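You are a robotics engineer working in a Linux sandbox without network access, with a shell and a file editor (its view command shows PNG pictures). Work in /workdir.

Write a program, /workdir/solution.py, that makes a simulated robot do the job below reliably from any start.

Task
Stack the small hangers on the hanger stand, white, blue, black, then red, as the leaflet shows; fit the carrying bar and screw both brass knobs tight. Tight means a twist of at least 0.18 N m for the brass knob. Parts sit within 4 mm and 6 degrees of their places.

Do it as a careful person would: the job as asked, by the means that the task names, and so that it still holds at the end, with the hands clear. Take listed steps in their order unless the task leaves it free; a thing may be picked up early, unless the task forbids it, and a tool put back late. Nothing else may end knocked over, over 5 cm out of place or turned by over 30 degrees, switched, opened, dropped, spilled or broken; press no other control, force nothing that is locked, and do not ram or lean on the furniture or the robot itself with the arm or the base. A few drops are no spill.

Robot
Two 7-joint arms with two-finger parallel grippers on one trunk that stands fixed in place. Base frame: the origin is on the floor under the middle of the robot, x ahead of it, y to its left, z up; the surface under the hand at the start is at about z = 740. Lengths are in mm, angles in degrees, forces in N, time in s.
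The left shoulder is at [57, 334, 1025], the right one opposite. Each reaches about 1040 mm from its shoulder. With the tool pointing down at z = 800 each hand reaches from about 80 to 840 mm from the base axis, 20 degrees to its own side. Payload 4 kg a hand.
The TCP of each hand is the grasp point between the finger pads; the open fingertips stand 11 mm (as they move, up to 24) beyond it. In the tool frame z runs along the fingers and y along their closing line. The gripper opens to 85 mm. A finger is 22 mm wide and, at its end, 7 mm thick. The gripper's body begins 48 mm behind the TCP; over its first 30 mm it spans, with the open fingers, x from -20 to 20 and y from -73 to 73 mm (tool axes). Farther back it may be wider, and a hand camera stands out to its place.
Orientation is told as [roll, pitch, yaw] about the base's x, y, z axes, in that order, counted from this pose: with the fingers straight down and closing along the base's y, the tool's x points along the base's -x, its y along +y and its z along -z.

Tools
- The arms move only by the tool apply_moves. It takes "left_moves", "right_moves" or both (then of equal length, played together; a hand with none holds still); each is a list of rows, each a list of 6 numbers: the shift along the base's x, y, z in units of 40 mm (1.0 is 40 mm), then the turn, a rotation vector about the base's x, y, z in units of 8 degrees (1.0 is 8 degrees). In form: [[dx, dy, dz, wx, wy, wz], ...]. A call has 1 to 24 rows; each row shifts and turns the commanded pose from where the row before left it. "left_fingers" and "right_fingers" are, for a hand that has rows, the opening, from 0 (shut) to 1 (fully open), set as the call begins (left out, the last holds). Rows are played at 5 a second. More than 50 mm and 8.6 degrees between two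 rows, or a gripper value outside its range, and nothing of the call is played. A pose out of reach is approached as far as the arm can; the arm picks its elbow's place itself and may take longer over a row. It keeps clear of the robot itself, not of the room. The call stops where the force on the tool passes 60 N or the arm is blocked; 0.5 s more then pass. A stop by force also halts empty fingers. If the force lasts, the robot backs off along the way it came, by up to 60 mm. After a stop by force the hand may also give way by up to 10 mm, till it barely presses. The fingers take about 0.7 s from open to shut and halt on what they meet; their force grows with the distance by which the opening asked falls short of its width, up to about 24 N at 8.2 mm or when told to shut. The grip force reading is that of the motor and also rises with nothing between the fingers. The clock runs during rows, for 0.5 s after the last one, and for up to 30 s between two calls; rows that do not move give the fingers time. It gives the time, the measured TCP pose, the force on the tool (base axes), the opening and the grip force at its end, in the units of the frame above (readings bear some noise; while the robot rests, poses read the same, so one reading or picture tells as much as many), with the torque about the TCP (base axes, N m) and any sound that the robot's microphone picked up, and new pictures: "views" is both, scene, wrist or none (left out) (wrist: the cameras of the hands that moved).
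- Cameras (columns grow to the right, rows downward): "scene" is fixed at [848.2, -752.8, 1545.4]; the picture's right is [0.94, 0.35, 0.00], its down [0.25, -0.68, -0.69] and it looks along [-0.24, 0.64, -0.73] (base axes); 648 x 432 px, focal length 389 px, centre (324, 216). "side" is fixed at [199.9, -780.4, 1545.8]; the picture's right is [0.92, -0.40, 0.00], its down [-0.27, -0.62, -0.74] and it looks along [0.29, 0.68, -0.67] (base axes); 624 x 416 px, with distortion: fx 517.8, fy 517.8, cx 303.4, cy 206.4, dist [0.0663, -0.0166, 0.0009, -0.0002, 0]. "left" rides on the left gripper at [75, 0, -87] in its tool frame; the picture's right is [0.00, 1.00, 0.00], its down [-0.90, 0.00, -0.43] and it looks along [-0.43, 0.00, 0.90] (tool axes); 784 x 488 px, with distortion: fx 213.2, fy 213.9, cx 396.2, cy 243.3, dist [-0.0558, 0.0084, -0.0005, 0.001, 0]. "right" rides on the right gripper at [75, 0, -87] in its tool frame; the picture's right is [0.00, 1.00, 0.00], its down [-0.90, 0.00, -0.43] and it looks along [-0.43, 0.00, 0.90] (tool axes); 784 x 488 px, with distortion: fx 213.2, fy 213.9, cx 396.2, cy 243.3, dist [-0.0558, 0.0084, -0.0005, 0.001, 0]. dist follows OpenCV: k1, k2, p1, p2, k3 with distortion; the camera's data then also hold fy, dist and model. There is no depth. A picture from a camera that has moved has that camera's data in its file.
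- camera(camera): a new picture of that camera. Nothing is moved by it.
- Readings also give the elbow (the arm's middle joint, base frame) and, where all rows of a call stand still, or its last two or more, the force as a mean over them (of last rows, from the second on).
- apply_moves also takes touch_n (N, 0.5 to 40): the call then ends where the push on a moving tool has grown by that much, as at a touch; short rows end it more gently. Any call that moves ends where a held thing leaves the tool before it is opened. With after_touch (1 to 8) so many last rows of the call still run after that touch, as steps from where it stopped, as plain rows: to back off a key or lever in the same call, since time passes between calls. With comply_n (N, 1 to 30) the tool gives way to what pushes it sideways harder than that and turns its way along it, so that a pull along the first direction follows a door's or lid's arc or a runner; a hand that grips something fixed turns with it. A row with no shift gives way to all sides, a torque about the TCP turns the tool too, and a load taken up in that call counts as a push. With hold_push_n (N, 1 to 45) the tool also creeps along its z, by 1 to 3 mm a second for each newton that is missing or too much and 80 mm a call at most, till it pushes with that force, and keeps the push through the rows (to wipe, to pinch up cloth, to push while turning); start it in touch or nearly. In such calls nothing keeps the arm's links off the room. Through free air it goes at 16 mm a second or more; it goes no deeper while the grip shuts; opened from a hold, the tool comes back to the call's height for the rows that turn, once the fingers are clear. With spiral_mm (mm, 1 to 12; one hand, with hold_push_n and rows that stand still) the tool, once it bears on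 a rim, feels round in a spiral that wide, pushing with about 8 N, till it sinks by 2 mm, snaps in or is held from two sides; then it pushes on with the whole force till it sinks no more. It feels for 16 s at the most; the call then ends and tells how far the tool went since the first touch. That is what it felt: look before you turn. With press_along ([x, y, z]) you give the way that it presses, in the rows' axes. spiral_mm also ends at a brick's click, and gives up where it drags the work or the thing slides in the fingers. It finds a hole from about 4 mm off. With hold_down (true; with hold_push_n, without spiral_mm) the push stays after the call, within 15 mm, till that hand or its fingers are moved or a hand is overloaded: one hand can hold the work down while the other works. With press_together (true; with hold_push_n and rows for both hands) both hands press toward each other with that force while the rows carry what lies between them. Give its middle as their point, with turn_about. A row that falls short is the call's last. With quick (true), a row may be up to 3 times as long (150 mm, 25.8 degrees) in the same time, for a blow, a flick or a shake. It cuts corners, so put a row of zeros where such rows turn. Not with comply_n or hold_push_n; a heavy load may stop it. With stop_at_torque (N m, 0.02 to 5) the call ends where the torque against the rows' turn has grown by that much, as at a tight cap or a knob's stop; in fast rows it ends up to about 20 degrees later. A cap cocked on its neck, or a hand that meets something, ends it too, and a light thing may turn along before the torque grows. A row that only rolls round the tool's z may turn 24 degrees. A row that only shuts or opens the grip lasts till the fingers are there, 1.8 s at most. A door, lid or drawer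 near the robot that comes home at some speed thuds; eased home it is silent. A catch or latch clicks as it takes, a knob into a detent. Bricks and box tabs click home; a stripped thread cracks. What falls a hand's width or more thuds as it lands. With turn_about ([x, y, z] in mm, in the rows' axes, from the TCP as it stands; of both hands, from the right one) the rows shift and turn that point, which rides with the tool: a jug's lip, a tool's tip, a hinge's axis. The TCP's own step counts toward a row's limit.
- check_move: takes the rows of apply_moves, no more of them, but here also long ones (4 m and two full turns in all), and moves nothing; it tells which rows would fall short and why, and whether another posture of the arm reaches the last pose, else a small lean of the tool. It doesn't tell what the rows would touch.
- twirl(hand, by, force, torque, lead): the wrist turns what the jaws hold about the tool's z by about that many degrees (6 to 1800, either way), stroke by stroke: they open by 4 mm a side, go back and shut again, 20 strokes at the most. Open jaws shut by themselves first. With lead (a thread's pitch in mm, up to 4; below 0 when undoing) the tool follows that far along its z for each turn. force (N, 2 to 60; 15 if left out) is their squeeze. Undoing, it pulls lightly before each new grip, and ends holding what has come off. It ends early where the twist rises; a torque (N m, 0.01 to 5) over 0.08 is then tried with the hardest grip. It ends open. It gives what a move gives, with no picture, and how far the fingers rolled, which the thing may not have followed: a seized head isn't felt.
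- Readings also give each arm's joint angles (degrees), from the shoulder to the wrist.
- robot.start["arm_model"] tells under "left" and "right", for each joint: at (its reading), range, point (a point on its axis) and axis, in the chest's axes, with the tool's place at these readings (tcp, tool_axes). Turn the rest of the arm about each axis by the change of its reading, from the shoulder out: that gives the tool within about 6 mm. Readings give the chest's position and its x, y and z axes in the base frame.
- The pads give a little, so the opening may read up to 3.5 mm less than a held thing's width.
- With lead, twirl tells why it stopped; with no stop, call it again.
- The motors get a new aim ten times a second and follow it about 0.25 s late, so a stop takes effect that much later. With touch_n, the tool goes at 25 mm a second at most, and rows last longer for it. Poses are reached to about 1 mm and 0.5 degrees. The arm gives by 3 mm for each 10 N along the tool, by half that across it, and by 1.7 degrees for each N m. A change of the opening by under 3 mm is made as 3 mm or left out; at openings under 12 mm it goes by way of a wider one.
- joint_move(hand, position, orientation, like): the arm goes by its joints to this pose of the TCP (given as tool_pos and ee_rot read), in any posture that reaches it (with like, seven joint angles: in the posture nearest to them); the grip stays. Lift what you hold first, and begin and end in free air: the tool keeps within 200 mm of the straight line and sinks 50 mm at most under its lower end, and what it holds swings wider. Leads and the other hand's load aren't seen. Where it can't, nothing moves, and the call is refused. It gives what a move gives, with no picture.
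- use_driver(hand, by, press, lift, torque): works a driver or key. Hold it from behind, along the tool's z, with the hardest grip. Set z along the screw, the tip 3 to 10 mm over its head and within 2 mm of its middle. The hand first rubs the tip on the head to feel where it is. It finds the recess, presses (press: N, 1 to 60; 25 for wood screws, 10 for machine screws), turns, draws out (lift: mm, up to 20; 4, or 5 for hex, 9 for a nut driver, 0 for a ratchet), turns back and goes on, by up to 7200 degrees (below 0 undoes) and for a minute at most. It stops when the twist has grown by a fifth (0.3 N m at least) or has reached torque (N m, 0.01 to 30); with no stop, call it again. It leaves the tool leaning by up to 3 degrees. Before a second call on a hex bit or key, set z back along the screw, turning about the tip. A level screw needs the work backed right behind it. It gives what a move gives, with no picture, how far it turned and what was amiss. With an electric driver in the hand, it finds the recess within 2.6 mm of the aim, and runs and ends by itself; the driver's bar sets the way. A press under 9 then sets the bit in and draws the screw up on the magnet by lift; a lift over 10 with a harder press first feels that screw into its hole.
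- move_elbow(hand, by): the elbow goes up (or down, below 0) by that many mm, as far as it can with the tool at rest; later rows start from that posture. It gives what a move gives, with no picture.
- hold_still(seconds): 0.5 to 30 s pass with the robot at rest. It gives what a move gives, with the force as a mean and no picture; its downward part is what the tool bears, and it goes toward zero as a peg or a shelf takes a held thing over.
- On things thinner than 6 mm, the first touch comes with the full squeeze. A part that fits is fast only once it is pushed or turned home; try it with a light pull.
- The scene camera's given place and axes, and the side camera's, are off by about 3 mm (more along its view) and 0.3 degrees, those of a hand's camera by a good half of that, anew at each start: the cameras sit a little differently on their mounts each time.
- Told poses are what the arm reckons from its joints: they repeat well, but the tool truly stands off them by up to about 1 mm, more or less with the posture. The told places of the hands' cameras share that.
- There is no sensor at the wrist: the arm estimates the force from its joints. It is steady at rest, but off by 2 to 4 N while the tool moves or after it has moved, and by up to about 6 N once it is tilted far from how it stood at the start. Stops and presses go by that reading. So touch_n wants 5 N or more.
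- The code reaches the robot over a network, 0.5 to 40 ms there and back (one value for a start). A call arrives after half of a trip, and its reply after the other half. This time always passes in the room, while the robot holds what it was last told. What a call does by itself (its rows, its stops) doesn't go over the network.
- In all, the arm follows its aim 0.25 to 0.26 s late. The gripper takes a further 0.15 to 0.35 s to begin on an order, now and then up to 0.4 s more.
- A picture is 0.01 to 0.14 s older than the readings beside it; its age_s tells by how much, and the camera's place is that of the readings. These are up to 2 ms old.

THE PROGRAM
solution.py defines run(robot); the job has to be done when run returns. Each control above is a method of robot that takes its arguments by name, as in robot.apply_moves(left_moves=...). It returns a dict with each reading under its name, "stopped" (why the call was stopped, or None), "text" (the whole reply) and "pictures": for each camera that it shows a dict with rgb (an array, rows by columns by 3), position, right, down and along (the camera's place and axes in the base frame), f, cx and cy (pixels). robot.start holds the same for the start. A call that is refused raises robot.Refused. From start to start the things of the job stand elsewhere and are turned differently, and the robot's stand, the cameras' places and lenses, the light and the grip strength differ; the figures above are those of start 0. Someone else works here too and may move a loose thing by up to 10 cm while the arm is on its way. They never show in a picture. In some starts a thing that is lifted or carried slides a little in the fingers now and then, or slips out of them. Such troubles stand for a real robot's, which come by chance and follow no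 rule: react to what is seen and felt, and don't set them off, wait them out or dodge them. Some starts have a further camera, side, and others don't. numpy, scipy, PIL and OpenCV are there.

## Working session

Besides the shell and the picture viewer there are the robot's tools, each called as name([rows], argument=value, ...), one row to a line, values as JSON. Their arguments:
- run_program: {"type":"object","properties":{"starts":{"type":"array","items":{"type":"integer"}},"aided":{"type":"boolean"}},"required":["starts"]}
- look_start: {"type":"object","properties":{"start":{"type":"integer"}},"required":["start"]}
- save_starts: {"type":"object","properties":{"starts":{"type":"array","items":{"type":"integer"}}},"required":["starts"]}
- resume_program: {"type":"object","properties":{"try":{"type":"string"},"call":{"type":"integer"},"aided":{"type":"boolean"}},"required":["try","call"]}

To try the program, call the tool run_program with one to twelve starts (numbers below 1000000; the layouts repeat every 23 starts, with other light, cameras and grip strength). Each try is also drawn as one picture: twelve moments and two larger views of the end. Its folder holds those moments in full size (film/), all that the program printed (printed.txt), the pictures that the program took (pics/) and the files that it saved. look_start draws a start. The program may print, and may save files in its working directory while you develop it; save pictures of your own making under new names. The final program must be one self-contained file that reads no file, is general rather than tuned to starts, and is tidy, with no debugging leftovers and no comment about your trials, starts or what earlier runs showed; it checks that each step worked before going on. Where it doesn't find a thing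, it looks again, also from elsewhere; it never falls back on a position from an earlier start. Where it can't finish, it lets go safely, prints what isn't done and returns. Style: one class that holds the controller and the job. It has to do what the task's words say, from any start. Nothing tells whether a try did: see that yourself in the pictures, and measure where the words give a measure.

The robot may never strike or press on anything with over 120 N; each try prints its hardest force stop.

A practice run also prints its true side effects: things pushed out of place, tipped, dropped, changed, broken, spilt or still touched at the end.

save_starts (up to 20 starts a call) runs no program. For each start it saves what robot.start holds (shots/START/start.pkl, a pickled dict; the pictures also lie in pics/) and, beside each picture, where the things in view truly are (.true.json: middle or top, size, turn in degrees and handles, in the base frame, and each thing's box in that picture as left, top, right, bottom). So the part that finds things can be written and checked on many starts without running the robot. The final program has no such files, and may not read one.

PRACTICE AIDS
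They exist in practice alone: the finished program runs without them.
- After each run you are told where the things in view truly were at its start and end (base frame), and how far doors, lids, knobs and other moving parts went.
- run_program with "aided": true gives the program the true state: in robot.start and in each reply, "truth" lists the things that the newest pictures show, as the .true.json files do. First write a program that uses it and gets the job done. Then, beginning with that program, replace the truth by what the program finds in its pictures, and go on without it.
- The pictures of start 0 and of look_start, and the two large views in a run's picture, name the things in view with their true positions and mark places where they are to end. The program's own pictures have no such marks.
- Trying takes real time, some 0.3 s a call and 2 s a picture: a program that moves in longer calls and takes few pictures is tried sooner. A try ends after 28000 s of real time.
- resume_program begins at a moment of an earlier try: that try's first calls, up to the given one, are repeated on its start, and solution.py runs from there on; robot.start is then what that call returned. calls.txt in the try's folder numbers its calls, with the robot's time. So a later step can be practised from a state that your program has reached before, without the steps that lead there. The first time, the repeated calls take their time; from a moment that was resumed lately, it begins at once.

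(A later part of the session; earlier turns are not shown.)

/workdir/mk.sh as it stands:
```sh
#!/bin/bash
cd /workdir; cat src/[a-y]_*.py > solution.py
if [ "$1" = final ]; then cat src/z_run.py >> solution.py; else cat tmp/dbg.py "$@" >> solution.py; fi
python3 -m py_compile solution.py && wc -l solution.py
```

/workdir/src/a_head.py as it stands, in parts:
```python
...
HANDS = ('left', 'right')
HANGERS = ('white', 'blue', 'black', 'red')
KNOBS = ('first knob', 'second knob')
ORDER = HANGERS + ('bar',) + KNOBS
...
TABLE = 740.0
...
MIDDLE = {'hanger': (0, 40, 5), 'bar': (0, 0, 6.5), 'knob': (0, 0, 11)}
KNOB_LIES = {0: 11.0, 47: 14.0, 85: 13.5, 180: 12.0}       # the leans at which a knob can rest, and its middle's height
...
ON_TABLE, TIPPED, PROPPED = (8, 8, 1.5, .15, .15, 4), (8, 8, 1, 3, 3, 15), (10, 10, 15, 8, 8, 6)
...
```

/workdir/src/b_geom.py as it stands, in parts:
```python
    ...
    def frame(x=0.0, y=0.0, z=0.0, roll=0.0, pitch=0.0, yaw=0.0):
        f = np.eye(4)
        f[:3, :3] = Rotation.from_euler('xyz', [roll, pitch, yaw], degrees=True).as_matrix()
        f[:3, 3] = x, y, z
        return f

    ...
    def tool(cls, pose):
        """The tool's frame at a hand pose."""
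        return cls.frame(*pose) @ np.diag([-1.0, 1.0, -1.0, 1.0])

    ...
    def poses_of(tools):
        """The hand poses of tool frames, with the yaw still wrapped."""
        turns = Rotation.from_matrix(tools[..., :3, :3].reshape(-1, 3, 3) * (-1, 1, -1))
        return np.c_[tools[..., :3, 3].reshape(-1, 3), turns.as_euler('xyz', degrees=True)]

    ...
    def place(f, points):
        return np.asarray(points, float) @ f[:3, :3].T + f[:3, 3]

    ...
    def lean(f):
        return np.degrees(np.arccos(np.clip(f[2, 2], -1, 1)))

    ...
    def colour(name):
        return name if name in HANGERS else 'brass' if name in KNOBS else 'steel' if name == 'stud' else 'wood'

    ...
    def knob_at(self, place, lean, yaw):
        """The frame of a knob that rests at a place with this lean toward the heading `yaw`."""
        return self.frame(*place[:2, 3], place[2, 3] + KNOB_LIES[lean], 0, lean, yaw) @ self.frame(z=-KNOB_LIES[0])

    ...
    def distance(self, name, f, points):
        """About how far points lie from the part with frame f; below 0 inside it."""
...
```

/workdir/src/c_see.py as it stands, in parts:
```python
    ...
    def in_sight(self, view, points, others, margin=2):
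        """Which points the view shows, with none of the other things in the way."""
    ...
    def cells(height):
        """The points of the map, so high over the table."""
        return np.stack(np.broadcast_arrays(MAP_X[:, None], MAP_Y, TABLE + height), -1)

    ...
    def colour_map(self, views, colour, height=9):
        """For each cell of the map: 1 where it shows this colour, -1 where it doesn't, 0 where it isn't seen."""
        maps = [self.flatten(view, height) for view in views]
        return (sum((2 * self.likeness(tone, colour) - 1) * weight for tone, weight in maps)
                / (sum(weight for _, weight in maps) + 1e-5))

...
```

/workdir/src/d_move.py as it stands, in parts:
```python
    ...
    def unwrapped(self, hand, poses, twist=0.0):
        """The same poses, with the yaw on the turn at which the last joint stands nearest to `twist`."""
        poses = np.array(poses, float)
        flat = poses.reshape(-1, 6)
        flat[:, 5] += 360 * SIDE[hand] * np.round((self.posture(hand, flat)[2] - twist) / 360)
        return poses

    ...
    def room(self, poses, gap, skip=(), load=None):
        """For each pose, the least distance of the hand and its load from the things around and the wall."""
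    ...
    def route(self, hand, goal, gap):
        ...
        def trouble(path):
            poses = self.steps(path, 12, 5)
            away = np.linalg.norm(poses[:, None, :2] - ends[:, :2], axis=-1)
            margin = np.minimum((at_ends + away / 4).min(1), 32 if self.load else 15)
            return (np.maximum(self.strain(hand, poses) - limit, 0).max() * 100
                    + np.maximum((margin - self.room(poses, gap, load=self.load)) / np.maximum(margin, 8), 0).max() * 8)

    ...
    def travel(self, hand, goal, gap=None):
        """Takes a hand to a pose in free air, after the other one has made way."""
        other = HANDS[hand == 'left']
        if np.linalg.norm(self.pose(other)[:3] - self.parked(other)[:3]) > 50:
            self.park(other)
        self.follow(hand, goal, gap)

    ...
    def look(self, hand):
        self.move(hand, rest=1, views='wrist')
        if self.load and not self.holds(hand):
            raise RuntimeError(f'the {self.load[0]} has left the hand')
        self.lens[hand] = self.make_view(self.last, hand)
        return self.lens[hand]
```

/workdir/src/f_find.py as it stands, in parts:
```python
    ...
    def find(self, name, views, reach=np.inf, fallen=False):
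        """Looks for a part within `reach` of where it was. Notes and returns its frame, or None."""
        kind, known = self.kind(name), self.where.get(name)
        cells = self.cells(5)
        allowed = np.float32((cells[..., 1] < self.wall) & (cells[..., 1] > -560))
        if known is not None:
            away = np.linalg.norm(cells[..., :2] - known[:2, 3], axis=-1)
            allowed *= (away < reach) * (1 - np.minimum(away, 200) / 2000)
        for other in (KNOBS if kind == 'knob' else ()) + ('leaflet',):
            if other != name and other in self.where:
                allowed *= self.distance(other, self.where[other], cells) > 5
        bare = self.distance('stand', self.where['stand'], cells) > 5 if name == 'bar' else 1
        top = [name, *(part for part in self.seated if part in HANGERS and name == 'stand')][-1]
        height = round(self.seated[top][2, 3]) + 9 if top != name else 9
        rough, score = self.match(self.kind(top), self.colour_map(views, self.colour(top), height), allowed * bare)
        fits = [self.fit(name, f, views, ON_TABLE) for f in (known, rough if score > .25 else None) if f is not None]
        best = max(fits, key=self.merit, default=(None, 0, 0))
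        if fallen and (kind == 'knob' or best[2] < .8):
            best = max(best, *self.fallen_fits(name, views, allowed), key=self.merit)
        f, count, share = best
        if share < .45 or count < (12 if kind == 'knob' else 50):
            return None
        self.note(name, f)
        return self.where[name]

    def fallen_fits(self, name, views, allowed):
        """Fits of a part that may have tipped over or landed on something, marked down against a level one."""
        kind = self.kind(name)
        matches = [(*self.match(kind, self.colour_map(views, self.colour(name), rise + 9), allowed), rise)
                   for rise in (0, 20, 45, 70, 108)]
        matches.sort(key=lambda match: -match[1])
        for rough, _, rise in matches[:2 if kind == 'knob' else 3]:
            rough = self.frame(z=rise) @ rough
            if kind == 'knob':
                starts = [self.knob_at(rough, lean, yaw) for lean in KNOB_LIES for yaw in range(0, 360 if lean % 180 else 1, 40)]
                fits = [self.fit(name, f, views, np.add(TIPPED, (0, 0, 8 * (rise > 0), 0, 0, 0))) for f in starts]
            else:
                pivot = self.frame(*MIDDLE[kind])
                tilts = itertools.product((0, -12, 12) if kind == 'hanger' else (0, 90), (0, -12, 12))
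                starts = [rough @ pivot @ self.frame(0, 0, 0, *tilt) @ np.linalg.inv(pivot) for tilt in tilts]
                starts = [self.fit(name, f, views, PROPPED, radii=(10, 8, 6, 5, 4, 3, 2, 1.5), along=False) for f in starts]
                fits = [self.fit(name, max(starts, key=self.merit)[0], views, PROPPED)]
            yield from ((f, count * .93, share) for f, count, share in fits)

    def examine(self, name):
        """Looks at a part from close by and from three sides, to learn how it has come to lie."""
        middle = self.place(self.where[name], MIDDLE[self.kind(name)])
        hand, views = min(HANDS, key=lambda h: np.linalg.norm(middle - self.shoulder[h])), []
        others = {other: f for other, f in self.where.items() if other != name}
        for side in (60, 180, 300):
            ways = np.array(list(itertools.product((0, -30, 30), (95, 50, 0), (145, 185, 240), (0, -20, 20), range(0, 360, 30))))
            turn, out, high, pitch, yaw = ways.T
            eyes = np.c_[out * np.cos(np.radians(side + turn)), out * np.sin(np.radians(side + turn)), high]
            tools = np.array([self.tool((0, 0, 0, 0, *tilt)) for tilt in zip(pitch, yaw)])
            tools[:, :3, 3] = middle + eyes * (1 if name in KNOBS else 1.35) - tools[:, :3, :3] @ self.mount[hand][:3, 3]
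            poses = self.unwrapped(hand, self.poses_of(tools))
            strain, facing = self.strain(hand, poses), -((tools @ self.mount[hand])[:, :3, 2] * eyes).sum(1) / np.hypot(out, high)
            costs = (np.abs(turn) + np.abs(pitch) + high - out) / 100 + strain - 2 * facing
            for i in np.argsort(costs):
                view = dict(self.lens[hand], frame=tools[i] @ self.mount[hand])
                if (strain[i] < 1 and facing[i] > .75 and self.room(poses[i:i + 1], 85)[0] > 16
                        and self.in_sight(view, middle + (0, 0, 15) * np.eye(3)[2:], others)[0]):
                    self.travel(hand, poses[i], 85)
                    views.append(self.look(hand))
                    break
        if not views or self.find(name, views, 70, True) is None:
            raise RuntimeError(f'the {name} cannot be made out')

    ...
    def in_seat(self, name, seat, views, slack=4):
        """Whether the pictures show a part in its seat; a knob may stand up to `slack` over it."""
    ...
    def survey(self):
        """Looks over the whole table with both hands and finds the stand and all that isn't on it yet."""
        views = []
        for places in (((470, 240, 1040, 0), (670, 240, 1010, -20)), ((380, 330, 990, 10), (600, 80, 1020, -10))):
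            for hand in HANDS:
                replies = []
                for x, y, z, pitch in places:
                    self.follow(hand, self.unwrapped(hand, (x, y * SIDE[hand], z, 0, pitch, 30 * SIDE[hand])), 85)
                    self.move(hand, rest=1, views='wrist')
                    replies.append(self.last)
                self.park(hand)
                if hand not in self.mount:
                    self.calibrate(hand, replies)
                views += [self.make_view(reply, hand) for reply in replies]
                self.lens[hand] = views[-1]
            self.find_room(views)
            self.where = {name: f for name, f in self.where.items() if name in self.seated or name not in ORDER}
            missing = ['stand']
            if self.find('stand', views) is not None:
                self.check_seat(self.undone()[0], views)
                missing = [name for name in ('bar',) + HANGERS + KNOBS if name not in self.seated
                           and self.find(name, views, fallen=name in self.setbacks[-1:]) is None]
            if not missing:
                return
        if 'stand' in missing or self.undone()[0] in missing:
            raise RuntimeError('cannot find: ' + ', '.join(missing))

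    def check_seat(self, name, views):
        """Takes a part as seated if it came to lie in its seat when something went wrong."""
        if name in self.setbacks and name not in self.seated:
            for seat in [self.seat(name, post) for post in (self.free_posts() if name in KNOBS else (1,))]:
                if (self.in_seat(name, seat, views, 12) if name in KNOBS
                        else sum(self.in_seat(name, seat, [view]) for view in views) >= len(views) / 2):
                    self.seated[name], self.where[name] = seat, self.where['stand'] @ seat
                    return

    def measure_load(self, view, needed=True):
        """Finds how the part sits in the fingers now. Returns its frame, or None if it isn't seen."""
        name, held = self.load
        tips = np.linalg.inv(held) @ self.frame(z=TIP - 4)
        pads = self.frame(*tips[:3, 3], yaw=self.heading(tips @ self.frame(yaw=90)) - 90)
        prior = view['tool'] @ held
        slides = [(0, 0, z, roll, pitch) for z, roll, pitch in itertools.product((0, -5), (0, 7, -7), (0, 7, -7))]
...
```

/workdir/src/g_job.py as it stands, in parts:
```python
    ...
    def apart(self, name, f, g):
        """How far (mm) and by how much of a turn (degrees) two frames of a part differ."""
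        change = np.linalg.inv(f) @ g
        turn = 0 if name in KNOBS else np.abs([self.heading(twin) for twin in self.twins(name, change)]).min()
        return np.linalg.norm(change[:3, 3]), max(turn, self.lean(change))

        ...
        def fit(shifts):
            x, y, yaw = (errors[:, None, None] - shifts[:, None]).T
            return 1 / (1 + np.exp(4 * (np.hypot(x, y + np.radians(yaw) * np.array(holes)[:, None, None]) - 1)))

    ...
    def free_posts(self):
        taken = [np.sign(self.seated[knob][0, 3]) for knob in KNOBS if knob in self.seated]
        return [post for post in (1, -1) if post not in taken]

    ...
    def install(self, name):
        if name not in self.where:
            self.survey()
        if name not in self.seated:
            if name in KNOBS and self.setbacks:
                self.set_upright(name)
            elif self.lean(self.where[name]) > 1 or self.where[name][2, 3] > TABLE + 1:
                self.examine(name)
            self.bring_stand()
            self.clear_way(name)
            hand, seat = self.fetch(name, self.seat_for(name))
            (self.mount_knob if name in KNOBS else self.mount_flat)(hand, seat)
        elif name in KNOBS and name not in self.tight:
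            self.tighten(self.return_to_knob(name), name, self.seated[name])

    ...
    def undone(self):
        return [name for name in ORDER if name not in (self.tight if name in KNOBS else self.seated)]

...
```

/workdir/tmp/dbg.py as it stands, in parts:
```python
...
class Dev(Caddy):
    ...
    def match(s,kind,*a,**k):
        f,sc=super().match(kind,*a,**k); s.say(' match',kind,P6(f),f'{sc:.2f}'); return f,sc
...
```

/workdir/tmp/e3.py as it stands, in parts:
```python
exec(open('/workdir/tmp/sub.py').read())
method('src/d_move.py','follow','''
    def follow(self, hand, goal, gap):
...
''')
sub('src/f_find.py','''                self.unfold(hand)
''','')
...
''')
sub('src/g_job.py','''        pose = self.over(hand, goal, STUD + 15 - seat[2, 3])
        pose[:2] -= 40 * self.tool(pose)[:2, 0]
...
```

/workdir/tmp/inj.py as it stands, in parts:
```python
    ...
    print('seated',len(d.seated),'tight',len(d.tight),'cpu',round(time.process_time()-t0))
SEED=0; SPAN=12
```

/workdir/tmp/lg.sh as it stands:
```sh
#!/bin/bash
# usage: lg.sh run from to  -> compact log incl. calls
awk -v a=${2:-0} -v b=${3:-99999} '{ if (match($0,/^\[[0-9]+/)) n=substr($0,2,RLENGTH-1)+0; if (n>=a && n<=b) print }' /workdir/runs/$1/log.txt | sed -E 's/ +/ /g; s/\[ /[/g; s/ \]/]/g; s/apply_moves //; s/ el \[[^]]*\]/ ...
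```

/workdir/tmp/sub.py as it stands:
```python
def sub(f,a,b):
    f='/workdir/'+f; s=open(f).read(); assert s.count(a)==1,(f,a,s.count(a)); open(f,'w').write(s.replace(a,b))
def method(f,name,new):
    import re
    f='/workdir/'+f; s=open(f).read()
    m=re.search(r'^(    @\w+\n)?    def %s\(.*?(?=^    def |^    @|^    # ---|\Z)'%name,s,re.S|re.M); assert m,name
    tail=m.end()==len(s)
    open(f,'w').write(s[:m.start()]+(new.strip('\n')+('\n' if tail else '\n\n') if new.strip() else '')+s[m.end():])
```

```bash
cd /workdir; for s in 2 3 22 0 20 11; do echo "# $s"; grep -E "INJECT|TROUBLE|EXAMINE|PUT_DOWN|PICK (first|second)" runs/026_start$s/log.txt | grep -v "TROUBLE inj" | sed -E 's/ +/ /g; s/\[ /[/g; s/ t[0-9]+\]/]/; s/first knob/k1/; s/second knob/k2/; s/\. / /g' | cut -c1-70 | tr '\n' ';' | cut -c1-1900; echo; done
```

```text
# 2
[25] INJECT white [398.6 -115.3 824.6 0.1 0.4 163 ];[88] INJECT blue [683.1 266 841 0.2 -0.1 -87.1];[116] EXAMINE blue;[160] INJECT black [422.3 427.3 813.4 0.1 0.4 -177 ];[220] INJECT red [717.9 -345.8 813.8 0 0.5 -119.4];[283] INJECT bar [739.4 52.5 867.3 -0.4 0.1 -89.2];[334] EXAMINE k1;[348] PICK k1 right [0 0 27 0 0 0.];[357] INJECT k1 [694.4 -162.9 870.5 0.3 0.2 104.9];[384] EXAMINE k1;[394] PICK k1 right [0 0 27 0 0 0.];[423] EXAMINE k2;[438] PICK k2 left [0 0 27 0 0 0.];[451] INJECT k2 [578.3 116.6 896.6 0.3 0.1 101.1];[478] EXAMINE k2;[489] PICK k2 right [-16.6 0 -5.3 180 -45 180 ];[501] PUT_DOWN right [460 -11 752.5 0 85 90 ];[511] EXAMINE k2;[527] PICK k2 left [13.5 0 29.1 0 35 0 ];[538] PUT_DOWN left [460 0 740 0 0 -150.];[547] EXAMINE k2;[561] PICK k2 left [0 0 27 0 0 0.];

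# 3
[15] PICK k1 left [0 0 27 0 0 0.];[25] PUT_DOWN left [460 0 740 0 0 60.];[27] INJECT k1 [499.9 77.7 821.9 -0.2 -0.2 64.5];[55] PICK k1 right [0 0 27 0 0 0.];[65] PUT_DOWN right [460 0 740 0 0 120.];[87] INJECT white [529.7 -135.5 909.2 0.2 -0.5 -34.8];[114] EXAMINE white;[162] INJECT blue [678.5 341.1 843.6 -0.2 0.4 -90 ];[222] INJECT black [431.7 487.3 813.2 0 -0.6 -51.6];[290] INJECT red [620.1 -121.2 916.9 0.2 0.1 -89.2];[353] INJECT bar [725.2 200.6 869.5 -0.2 0.1 91.2];[403] EXAMINE k1;[417] PICK k1 left [-16.6 0 -5.3 180 -45 180 ];[430] PUT_DOWN left [420 -69 752.5 -0 85 -90 ];[438] EXAMINE k1;[452] PICK k1 right [13.5 0 29.1 0 35 0 ];[460] PUT_DOWN right [580 -120 740 0 0 135.];[469] EXAMINE k1;[480] PICK k1 right [0 0 27 0 0 0.];[510] EXAMINE k2;[524] PICK k2 left [0 0 27 0 0 0.];[534] INJECT k2 [528.8 246.5 897.7 0.2 0.1 114.7];[562] EXAMINE k2;[572] PICK k2 left [-6.1 0 29 0 -15 0 ];[581] PUT_DOWN left [460 0 740 0 0 45.];[590] PICK k2 left [0 0 27 0 0 0.];

# 22
[27] INJECT white [513.4 -155.4 911.7 -1.2 0.3 53.5];[55] EXAMINE white;[103] INJECT blue [688.8 357.1 900.5 -0.1 0.4 -88.9];[165] INJECT black [482.6 315.9 842.9 0.2 0.1 9.6];[231] INJECT red [572.8 -105.6 926.1 -0.2 -0.1 -165.6];[260] EXAMINE red;[314] INJECT bar [756.4 33.1 895.1 -0.1 -0.3 -110.2];[369] EXAMINE k1;[382] PICK k1 left [0 0 27 0 0 0.];[393] INJECT k1 [544.6 84.7 842.4 -0.1 0.1 -135.4];[421] EXAMINE k1;[431] PICK k1 right [-16.6 0 -5.3 180 -45 180 ];[443] PUT_DOWN right [460 -211 752.5 0 85 90 ];[454] EXAMINE k1;[469] PICK k1 left [-16.6 0 27.9 0 -45 0 ];[482] PUT_DOWN left [380 120 740 0 0 30.];[491] EXAMINE k1;[506] PICK k1 left [0 0 27 0 0 0.];[536] EXAMINE k2;[546] PICK k2 right [0 0 27 0 0 0.];[560] INJECT k2 [404.9 -2.6 898 -0.2 0.2 -178.7];[587] EXAMINE k2;[597] PICK k2 left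 [0 0 27 0 0 0.];[608] PUT_DOWN left [420 -160 740 0 0 45.];[619] EXAMINE k2;[633] PICK k2 left [0 0 27 0 0 0.];

# 0
[27] INJECT white [401.2 -243.8 807.3 -0.1 -0 -80.3];[89] INJECT blue [676.9 334.9 903.2 0.2 0.7 -96 ];[117] EXAMINE blue;[159] INJECT black [507.4 308.4 855.4 -0.1 0.5 -124.1];[222] INJECT red [593.8 -199.1 840.6 0.2 0.5 -122.8];[282] INJECT bar [748.9 -39.2 821.5 0.1 0 -91 ];[335] EXAMINE k1;[345] PICK k1 left [0 0 27 0 0 0.];[359] INJECT k1 [480.3 -13.1 896.5 -0.3 0.3 96.7];[386] EXAMINE k1;[398] PICK k1 right [16.6 0 -5.3 180 45 180 ];[409] PUT_DOWN right [500 -109 752.5 0 -85 90 ];[423] EXAMINE k1;[439] PICK k1 right [13.5 0 29.1 0 35 0 ];[447] PUT_DOWN right [500 -120 740 0 0 -75.];[458] EXAMINE k1;[470] PICK k1 right [0 0 27 0 0 0.];[497] EXAMINE k2;[510] PICK k2 left [-6.1 0 29 0 -15 0 ];[518] PUT_DOWN left [460 -40 740 0 0 30.];[519] INJECT k2 [257.4 235.2 821.6 -0.1 -0.2 134.7];[547] EXAMINE k2;[556] TROUBLE the k2 cannot be made out ['install', 'set_upright', 'ex;[602] EXAMINE k2;[614] PICK k2 left [13.5 0 29.1 0 35 0 ];[625] PUT_DOWN left [500 -120 740 0 0 -165.];[636] EXAMINE k2;[653] PICK k2 left [0 0 27 0 0 0.];

# 20
[26] INJECT white [483 -184.4 812.8 -0.1 0.3 79.7];[92] INJECT blue [675.6 200.8 861.2 0.5 -0.2 -88.1];[119] EXAMINE blue;[162] INJECT black [447 306.6 903.4 0.4 -0.3 62.2];[226] INJECT red [555.3 -154.1 916.6 0 0.1 -98.7];[253] EXAMINE red;[253] TROUBLE the red cannot be made out ['install', 'examine'];[278] EXAMINE red;[278] TROUBLE the red cannot be made out ['install', 'examine'];[303] EXAMINE red;[303] TROUBLE the red cannot be made out ['install', 'examine'];[329] EXAMINE red;[329] TROUBLE the red cannot be made out ['install', 'examine'];[355] EXAMINE red;[355] TROUBLE the red cannot be made out ['install', 'examine'];[381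] EXAMINE red;[381] TROUBLE the red cannot be made out ['install', 'examine'];

# 11
[25] TROUBLE the right arm stopped: stopped in row 1 (right hand): the;[61] TROUBLE the right arm stopped: stopped in row 5 (right hand): the;[97] INJECT white [503.9 -272.9 900.1 -0.1 0.6 131.9];[162] INJECT blue [625.4 186.1 921.6 0 -0.3 -87.2];[189] EXAMINE blue;[231] INJECT black [449.4 330.1 843.3 0.1 -0.2 29.3];[269] INJECT red [609.8 -153.4 921 0.2 -0.1 -84.4];[297] EXAMINE red;[384] TROUBLE the red does not go over the posts ['install', 'mount_fl;[385] PUT_DOWN left [460 0 740 0 0 -132.7];[493] TROUBLE the red does not go over the posts ['install', 'mount_fl;[494] PUT_DOWN left [460 -40 740 0 0 -132.4];[600] TROUBLE the red does not go over the posts ['install', 'mount_fl;[601] PUT_DOWN left [460 0 740 0 0 -131.8];[709] TROUBLE the red does not go over the posts ['install', 'mount_fl;[710] PUT_DOWN right [460 80 740 0 0 -42.3];[750] TROUBLE the right arm stopped: stopped in row 6 (right hand): th;[787] TROUBLE the right arm stopped: stopped in row 1 (right hand): th;
```

```bash
cd /workdir; W=200 tmp/lg.sh 026_start11 255 258 | grep -v " \. " | cut -c1-170; echo; W=200 tmp/lg.sh 026_start20 250 254 | grep -v " \. " | grep -E "red|EXAM|match" | cut -c1-170 | head -30
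```

```text
[258 t473] match leaflet [857. -30. 740. 0. 0. -88.] 0.93
[258 t473] match hanger [641. 3. 740. 0. 0. -87.] 0.82
[258 t473] fit find stand [49, 50, 51, 52] [643.2 5.1 738.6 0.1 -0.1 -87.7] d [0.5 -0.1 -1.4 0.1 -0.1 -0.] n576 sh0.81 err [-0.8 -0.7 -1.4] 0.3 tilt 0
[258 t473] fit find stand [49, 50, 51, 52] [643.2 5.1 738.6 0. -0.1 -87.7] d [-2. 2.3 -1.4 0. -0.1 -0.7] n575 sh0.81 err [-0.8 -0.7 -1.3] 0.3 tilt 0
[258 t473] IN_SEAT black [0. 0. 40. 0. 0. 0.]
[258 t473] in_seat -> True
[258 t473] IN_SEAT black [0. 0. 40. 0. 0. 0.]
[258 t473] in_seat -> False
[258 t473] IN_SEAT black [0. 0. 40. 0. 0. 0.]
[258 t473] in_seat -> True
[258 t473] IN_SEAT black [0. 0. 40. 0. 0. 0.]
[258 t473] in_seat -> False
[258 t473] match bar [785. 18. 740. 0. 0. -99.] 0.76
[258 t473] fit find bar [49, 50, 51, 52] [788.9 16.7 738. -0. -0. -98.3] d [0.7 4.1 -2. -0. -0. 0.7] n390 sh0.97 err [-0.1 -1.3 -2.] -0.3 tilt 0
[258 t473] match hanger [674. -333. 740. 0. 0. -81.] 0.97
[258 t473] fit find red [49, 50, 51, 52] [675. -335.1 739.4 0. -0.1 -80.7] d [2.3 0.6 -0.6 0. -0.1 0.3] n495 sh0.96 err [-1.3 -0.3 -0.6] 0.3 tilt 0
[258 t473] match knob [638. 210. 740. 0. 0. 0.] 0.84
[258 t473] fit find first knob [49, 50, 51, 52] [638. 208.4 738.5 -0. -0. -0.1] d [-0. -1.6 -1.5 -0. -0. -0.1] n98 sh0.77 err [-0. -0.6 -1.5] 0.0 tilt 0
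[258 t473] match knob [344. 75. 740. 0. 0. 0.] 0.81
[258 t473] fit find second knob [49, 50, 51, 52] [345. 74.9 740. -0. 0. 0.] d [1. -0.1 -0. -0. 0. 0.] n41 sh0.95 err [-1. -0.1 -0.] 0.0 tilt 0
[258 t473] INSTALL red
[258 t473] PICK red right [0. -13. 25.5 0. 0. 0.]

[253 t471] match leaflet [857. 54. 740. 0. 0. -92.] 0.97
[253 t471] match hanger [593. 51. 740. 0. 0. -90.] 0.41
[253 t471] IN_SEAT red [0. 0. 50. 0. 0. 0.]
[253 t471] IN_SEAT red [0. 0. 50. 0. 0. 0.]
[253 t471] IN_SEAT red [0. 0. 50. 0. 0. 0.]
[253 t471] IN_SEAT red [0. 0. 50. 0. 0. 0.]
[253 t471] match bar [758. -9. 740. 0. 0. -78.] 0.81
[253 t471] match hanger [563. -54. 740. 0. 0. -96.] 0.42
[253 t471] fit find red [50, 51, 52, 53] [564.3 -50.1 741.5 -0. -0. -96.1] d [-4.1 0.9 1.5 -0. -0. -0.1] n158 sh0.41 err [15.5 22.5 -50.5] -2.1 tilt 27
[253 t471] match hanger [563. -54. 740. 0. 0. -96.] 0.42
[253 t471] match hanger [557. -63. 740. 0. 0. -96.] 0.49
[253 t471] match hanger [548. -66. 740. 0. 0. -96.] 0.53
[253 t471] match hanger [536. -69. 740. 0. 0. -96.] 0.47
[253 t471] match hanger [524. -51. 740. 0. 0. -93.] 0.25
[253 t471] fit fallen_fits red [50, 51, 52, 53] [556.5 -71.8 767.1 25.5 8.6 -93.1] d [4.9 9.1 -17.9 25.5 8.6 2.9] n406 sh0.71 err [-0.4 -0.2 0.3] 0.9 tilt 27
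[253 t471] fit fallen_fits red [50, 51, 52, 53] [556.4 -71.7 767.2 25.3 8.6 -93.1] d [-0. 9. -18.3 25.9 20.6 3.1] n403 sh0.70 err [-0.3 -0.1 0.2] 0.9 tilt 27
[253 t471] fit fallen_fits red [50, 51, 52, 53] [556.4 -71.8 767.1 25.5 8.7 -93.1] d [9.5 9. -16.3 24.9 -3.3 2.9] n408 sh0.72 err [-0.4 -0.2 0.3] 0.9 tilt 27
[253 t471] fit fallen_fits red [50, 51, 52, 53] [556.4 -71.8 767.3 25.3 8.7 -93.1] d [4.9 14.3 -23.7 37.4 7.9 4.7] n410 sh0.72 err [-0.4 -0.2 0.3] 0.9 tilt 27
[253 t471] fit fallen_fits red [50, 51, 52, 53] [555.9 -71.9 768.1 24.6 9. -92.9] d [0.4 13.8 -23.6 38. 19.8 7.8] n401 sh0.71 err [-0.5 -0.2 0.4] 1.1 tilt 27
[253 t471] fit fallen_fits red [50, 51, 52, 53] [556. -71.8 767.8 24.8 9. -92.9] d [9.5 13.5 -21.7 36.2 -3.6 2.4] n405 sh0.71 err [-0.5 -0.2 0.4] 1.1 tilt 27
[253 t471] fit fallen_fits red [50, 51, 52, 53] [556.6 -71.7 767. 25.7 8.6 -93.2] d [4.8 5.1 -11.1 13.5 9. 1.] n415 sh0.72 err [-0.4 -0.2 0.4] 0.8 tilt 27
[253 t471] fit fallen_fits red [50, 51, 52, 53] [556.5 -71.8 767. 25.6 8.6 -93.1] d [-0. 4.9 -11.5 13.4 20.8 -1.5] n409 sh0.72 err [-0.4 -0.2 0.3] 0.9 tilt 27
[253 t471] fit fallen_fits red [50, 51, 52, 53] [556.5 -71.8 767.1 25.6 8.7 -93.1] d [9.5 5.3 -9.5 13. -2.6 3.5] n415 sh0.72 err [-0.4 -0.2 0.4] 0.9 tilt 27
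[253 t471] fit fallen_fits red [50, 51, 52, 53] [556.6 -71.8 766.9 25.8 8.6 -93.1] d [0. 0. -0.2 0.2 -0.1 0.] n411 sh0.71 err [-0.4 -0.2 0.4] 0.9 tilt 27
[253 t471] fit fallen_fits red [50, 51, 52, 53] [556.5 -71.8 767.1 25.5 8.7 -93.1] d [8.8 0.4 7.1 25.5 8.7 2.9] n411 sh0.72 err [-0.4 -0.2 0.3] 0.9 tilt 27
[253 t471] fit fallen_fits red [50, 51, 52, 53] [555.5 -71.1 768.5 24.2 6.9 -94.3] d [8.8 -0.6 6.7 24.5 18.9 1.8] n358 sh0.64 err [-0.8 0.3 0.6] -0.3 tilt 27
[253 t471] fit fallen_fits red [50, 51, 52, 53] [556.2 -71.8 767.5 25. 8.9 -93.] d [8.1 0.1 9.3 24.4 -3.1 3.] n402 sh0.71 err [-0.4 -0.2 0.3] 1.0 tilt 27
[253 t471] fit fallen_fits red [50, 51, 52, 53] [556. -71.9 767.7 24.8 8.9 -92.9] d [8.9 0.2 -0.6 36.9 8. 4.9] n405 sh0.71 err [-0.5 -0.1 0.3] 1.1 tilt 27
[253 t471] fit fallen_fits red [50, 51, 52, 53] [554.8 -70.4 768.9 20.9 6. -94.6] d [8.3 -1. -1.4 33.8 17.3 5.3] n327 sh0.60 err [0.1 1.4 -1.9] -0.6 tilt 27
[253 t471] fit fallen_fits red [50, 51, 52, 53] [555.4 -71.5 768.3 23. 9.2 -92.7] d [7.8 -0.9 1.4 34.3 -3.4 2.6] n383 sh0.68 err [-0.2 0.5 -0.8] 1.3 tilt 27
```

```bash
cd /workdir; W=200 tmp/lg.sh 026_start0 547 556 | grep -vE "fallen_fits|in_seat|IN_SEAT" | cut -c1-150 | tail -32;  W=200 tmp/lg.sh 026_start0 556 602 | grep -E "fit find second|match knob" | cut -c1-150
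```

```text
[547 t1238] match leaflet [857. 48. 740. 0. 0. -94.] 0.98
[547 t1238] match hanger [548. 123. 740. 0. 0. -168.] 0.73
[547 t1238] fit find stand [107, 108, 109, 110] [550.4 121.6 739.6 0. -0. -168.] d [0.6 -0.1 -0.4 0. -0. -0.4] n171 sh0.74 err [0.2 0.2 -0.4] 0.0 tilt
[547 t1238] fit find stand [107, 108, 109, 110] [550.4 121.6 739.5 0. -0. -168.] d [-2. 1.9 -0.5 0. -0. 0.] n169 sh0.74 err [0.2 0.2 -0.4] 0.0 tilt 0
[547 t1238] match knob [230. 165. 740. 0. 0. 0.] 0.58
[547 t1238] fit find second knob [107, 108, 109, 110] [228.9 163.5 740. -0. 0. -0.1] d [-1.1 -1.5 0. -0. 0. -0.1] n22 sh0.72 err [-2.1 -0.5 -2.] 0.0 t
[547 t1238] match knob [230. 165. 740. 0. 0. 0.] 0.58
[547 t1238] match knob [239. 165. 740. 0. 0. 0.] 0.52
[547 t1238] match knob [440. 72. 740. 0. 0. 0.] 0.56
[547 t1238] match knob [434. 84. 740. 0. 0. 0.] 0.60
[547 t1238] match knob [431. 96. 740. 0. 0. 0.] 0.78
[547 t1238] INSTALL second knob
[547 t1238] SET_UPRIGHT second knob
[547 t1238] EXAMINE second knob
[548 t1249] . left 7 [372.7 273.2 989.9 0.1 0.1 -142.6] F [-0.3 0.8 -0.2] Tz -0.05 gap 85.3 0.0 q7 -46.0 -48 
[549 t1251] . left 6 [440.7 110.9 915.6 0. -0.1 -120.1] F [-0.7 -0.1 0.7] Tz -0.1 gap 85.3 0.1 q7 -83.4 -90 
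[550 t1252] . left 1 [440.6 110.9 915.5 0. -0.1 -120.1] F [-0.6 0.1 0.7] Tz -0.12 gap 85.3 0.1 q7 -83.3 -90 
[551 t1254] . left 9 [418.1 128.2 916. -0.2 0.1 -179.9] F [-0.4 -0.9 -1.4] Tz -0.14 gap 85.3 0.0 q7 -30.4 -30 
[552 t1256] . left 9 [396.8 143.8 916.3 0.3 -0.2 119.7] F [0.2 0. 0.4] Tz -0.16 gap 85.3 0.1 q7 24.4 31 
[553 t1259] . left 9 [372.3 160.9 915.5 -0.1 -0.2 60.2] F [-0.4 -0.7 0.] Tz -0.23 gap 85.3 0.0 q7 78.1 91 
[554 t1260] . left 1 [372.3 160.8 915.4 -0.1 -0.2 60.3] F [-0.4 -0.7 0.1] Tz -0.2 gap 85.3 0.1 q7 78.0 91 
[555 t1262] . left 9 [439.3 78.1 916.1 0. 0. 119.9] F [-0.5 -0.2 -0.3] Tz -0.01 gap 85.3 0.0 q7 19.1 26 
[556 t1263] . left 1 [439.4 78. 916.1 0. 0.1 119.9] F [-0.6 -0.2 -0.2] Tz -0.01 gap 85.3 0.0 q7 19.1 26 
[556 t1263] match knob [404. 48. 740. 0. 0. 0.] 0.16
[556 t1263] fit find second knob [111, 112, 113] [428.5 101.7 852.6 -0.1 47.1 -79.3] d [0.6 -0.8 0.2 0. 0. -0.] n36 sh0.60 err [-1. -2.2 1.1] 0.0 tilt
[556 t1263] match knob [404. 48. 740. 0. 0. 0.] 0.16
[556 t1263] match knob [410. 60. 740. 0. 0. 0.] 0.17
[556 t1263] match knob [416. 69. 740. 0. 0. 0.] 0.18
[556 t1263] match knob [419. 120. 740. 0. 0. 0.] 0.18
[556 t1263] match knob [431. 96. 740. 0. 0. 0.] 0.89
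[556 t1263] TROUBLE the second knob cannot be made out ['install', 'set_upright', 'examine']
[556 t1263] FREE_HANDS
[556 t1263] match knob [404. 48. 740. 0. 0. 0.] 0.16
[556 t1263] fit find second knob [111, 112, 113] [428.5 101.7 852.6 -0.1 47.1 -79.3] d [0.6 -0.8 0.2 0. 0. -0.] n36 sh0.60 err [-1. -2.2 1.1] 0.0 tilt
[556 t1263] match knob [404. 48. 740. 0. 0. 0.] 0.16
[556 t1263] match knob [410. 60. 740. 0. 0. 0.] 0.17
[556 t1263] match knob [416. 69. 740. 0. 0. 0.] 0.18
[556 t1263] match knob [419. 120. 740. 0. 0. 0.] 0.18
[556 t1263] match knob [431. 96. 740. 0. 0. 0.] 0.89
[581 t1309] match knob [230. 165. 740. 0. 0. 0.] 0.55
[581 t1309] fit find second knob [114, 115, 116, 117] [227.8 163.3 740. -0. -0. -0.] d [-2.2 -1.7 0. -0. -0. -0.] n21 sh0.75 err [-3.2 -0.7 -2.] 0.0 t
[581 t1309] match knob [230. 165. 740. 0. 0. 0.] 0.55
[581 t1309] match knob [443. 63. 740. 0. 0. 0.] 0.50
[581 t1309] match knob [440. 72. 740. 0. 0. 0.] 0.55
[581 t1309] match knob [434. 81. 740. 0. 0. 0.] 0.59
[581 t1309] match knob [431. 93. 740. 0. 0. 0.] 0.78
[602 t1357] match knob [230. 162. 740. 0. 0. 0.] 0.86
[602 t1357] fit find second knob [114, 115, 116, 117, 118, 119, 120, 121] [231.2 164.7 740.2 -0. 0. 0.] d [1.2 2.7 0.2 -0. 0. 0.] n66 sh0.86 err [0.2 
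[602 t1357] match knob [230. 162. 740. 0. 0. 0.] 0.86
[602 t1357] match knob [236. 171. 740. 0. 0. 0.] 0.78
[602 t1357] match knob [245. 180. 740. 0. 0. 0.] 0.60
[602 t1357] match knob [251. 189. 740. 0. 0. 0.] 0.43
[602 t1357] match knob [431. 96. 740. 0. 0. 0.] 0.80
```

```bash
cd /workdir; cat > tmp/x.py <<'E'
exec(open('/workdir/tmp/sub.py').read())
sub('src/f_find.py',"""        for other in (KNOBS if kind == 'knob' else ()) + ('leaflet',):
            if other != name and other in self.where:
                allowed *= self.distance(other, self.where[other], cells) > 5
""","""        for other, f in self.where.items():
            if other == 'leaflet':
                allowed *= self.distance(other, f, cells) > 5
            elif other != name and kind == self.kind(other) == 'knob':
                allowed *= np.linalg.norm(cells[..., :2] - self.place(f, MIDDLE[kind])[:2], axis=-1) > 20
""")
method('src/f_find.py','fallen_fits','''
    def fallen_fits(self, name, views, allowed):
        """Fits of a part that may have tipped over or landed on something, marked down against a level one."""
        kind = self.kind(name)
        matches = [(*self.match(kind, self.colour_map(views, self.colour(name), rise + 9), allowed), rise)
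                   for rise in (0, 20, 45, 70, 108)]
        for rough, _, rise in sorted(matches, key=lambda match: match[1] * (1 if match[2] else 1.2))[-2:]:
            rough, pivot = self.frame(z=rise) @ rough, self.frame(*MIDDLE[kind])
            if kind == 'knob':
                starts = [self.knob_at(rough, lean, yaw) for lean in KNOB_LIES for yaw in range(0, 360 if lean % 180 else 1, 40)]
                fits = [self.fit(name, f, views, np.add(TIPPED, (0, 0, 8 * (rise > 0), 0, 0, 0))) for f in starts]
            else:
                tilts = itertools.product((0, -15, 15) if kind == 'hanger' else (0, 90), (0, -12, 12))
                fits = [self.fit(name, rough @ pivot @ self.frame(0, 0, 0, *tilt) @ np.linalg.inv(pivot), views, PROPPED,
                                 along=False, radii=(10, 8, 6, 5, 4, 3, 2, 1.5)) for tilt in tilts]
                fits = [self.fit(name, max(fits, key=self.merit)[0], views, PROPPED)]
            yield from ((f, count * .93, share) for f, count, share in fits)
''')
method('src/f_find.py','examine','''
    def examine(self, name):
        """Looks at a knob from close by and from three sides, to learn how it has come to lie."""
        middle = self.place(self.where[name], MIDDLE['knob'])
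        hand, views = min(HANDS, key=lambda h: np.linalg.norm(middle - self.shoulder[h])), []
        others = {other: f for other, f in self.where.items() if other != name}
        turn, out, high, pitch, yaw = np.array(list(itertools.product(
            (0, -30, 30), (95, 50, 0), (145, 185, 240), (0, -20, 20), range(0, 360, 30)))).T
        tools = np.array([self.tool((0, 0, 0, 0, *tilt)) for tilt in zip(pitch, yaw)])
        for side in (60, 180, 300):
            eyes = np.c_[out * np.cos(np.radians(side + turn)), out * np.sin(np.radians(side + turn)), high]
            tools[:, :3, 3] = middle + eyes - tools[:, :3, :3] @ self.mount[hand][:3, 3]
            poses, cameras = self.unwrapped(hand, self.poses_of(tools)), tools @ self.mount[hand]
            strain, facing = self.strain(hand, poses), -(cameras[:, :3, 2] * eyes).sum(1) / np.hypot(out, high)
            for i in np.argsort((np.abs(turn) + np.abs(pitch) + high - out) / 100 + strain - 2 * facing):
                if (strain[i] < 1 and facing[i] > .75 and self.room(poses[i:i + 1], 85)[0] > 16
                        and self.in_sight(dict(self.lens[hand], frame=cameras[i]), middle[None], others)[0]):
                    self.travel(hand, poses[i], 85)
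                    views.append(self.look(hand))
                    break
        if not views or self.find(name, views, 70, True) is None:
            raise RuntimeError(f'the {name} cannot be made out')
''')
sub('src/f_find.py',"""            missing = ['stand']
            if self.find('stand', views) is not None:
                self.check_seat(self.undone()[0], views)
                missing = [name for name in ('bar',) + HANGERS + KNOBS if name not in self.seated
                           and self.find(name, views, fallen=name in self.setbacks[-1:]) is None]
            if not missing:
                return
        if 'stand' in missing or self.undone()[0] in missing:
""","""            due, missing = self.undone()[0], ['stand']
            if self.find('stand', views) is not None:
                for name in [name for name in ('bar',) + HANGERS + KNOBS if name not in self.seated]:
                    self.find(name, views, fallen=name == due and bool(self.setbacks))
                    if name == due and name in self.setbacks:
                        self.check_seat(name, views)
                missing = [name for name in ORDER if name not in self.where]
            if not missing:
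                return
        if 'stand' in missing or due in missing:
""")
method('src/f_find.py','check_seat','''
    def check_seat(self, name, views):
        """Takes a part as seated if it came to lie in its seat when something went wrong."""
        for post in self.free_posts():
            seat = self.seat(name, post)
            goal = self.where['stand'] @ seat
            if name in KNOBS:
                there = self.in_seat(name, seat, views, 12)
            else:
                away, turn = self.apart(name, goal, self.where.get(name, goal))
                there = away < 12 and turn < 4 and sum(self.in_seat(name, seat, [view]) for view in views) >= len(views) / 2
            if there:
                self.seated[name], self.where[name] = seat, goal
                return
''')
sub('src/g_job.py',"""            elif self.lean(self.where[name]) > 1 or self.where[name][2, 3] > TABLE + 1:
                self.examine(name)
""","")
sub('src/d_move.py',"""            return (np.maximum(self.strain(hand, poses) - limit, 0).max() * 100
""","""            overboard = max(0, min(330, *ends[:, 0]) - poses[:, 0].min()) if self.load else 0
            return (np.maximum(self.strain(hand, poses) - limit, 0).max() * 100 + overboard / 50
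""")
E
python3 tmp/x.py; sed -i 's/SEED=0; SPAN=12/SEED=0; SPAN=16/' tmp/inj.py; ./mk.sh tmp/inj.py
```

```text
1481 solution.py
```

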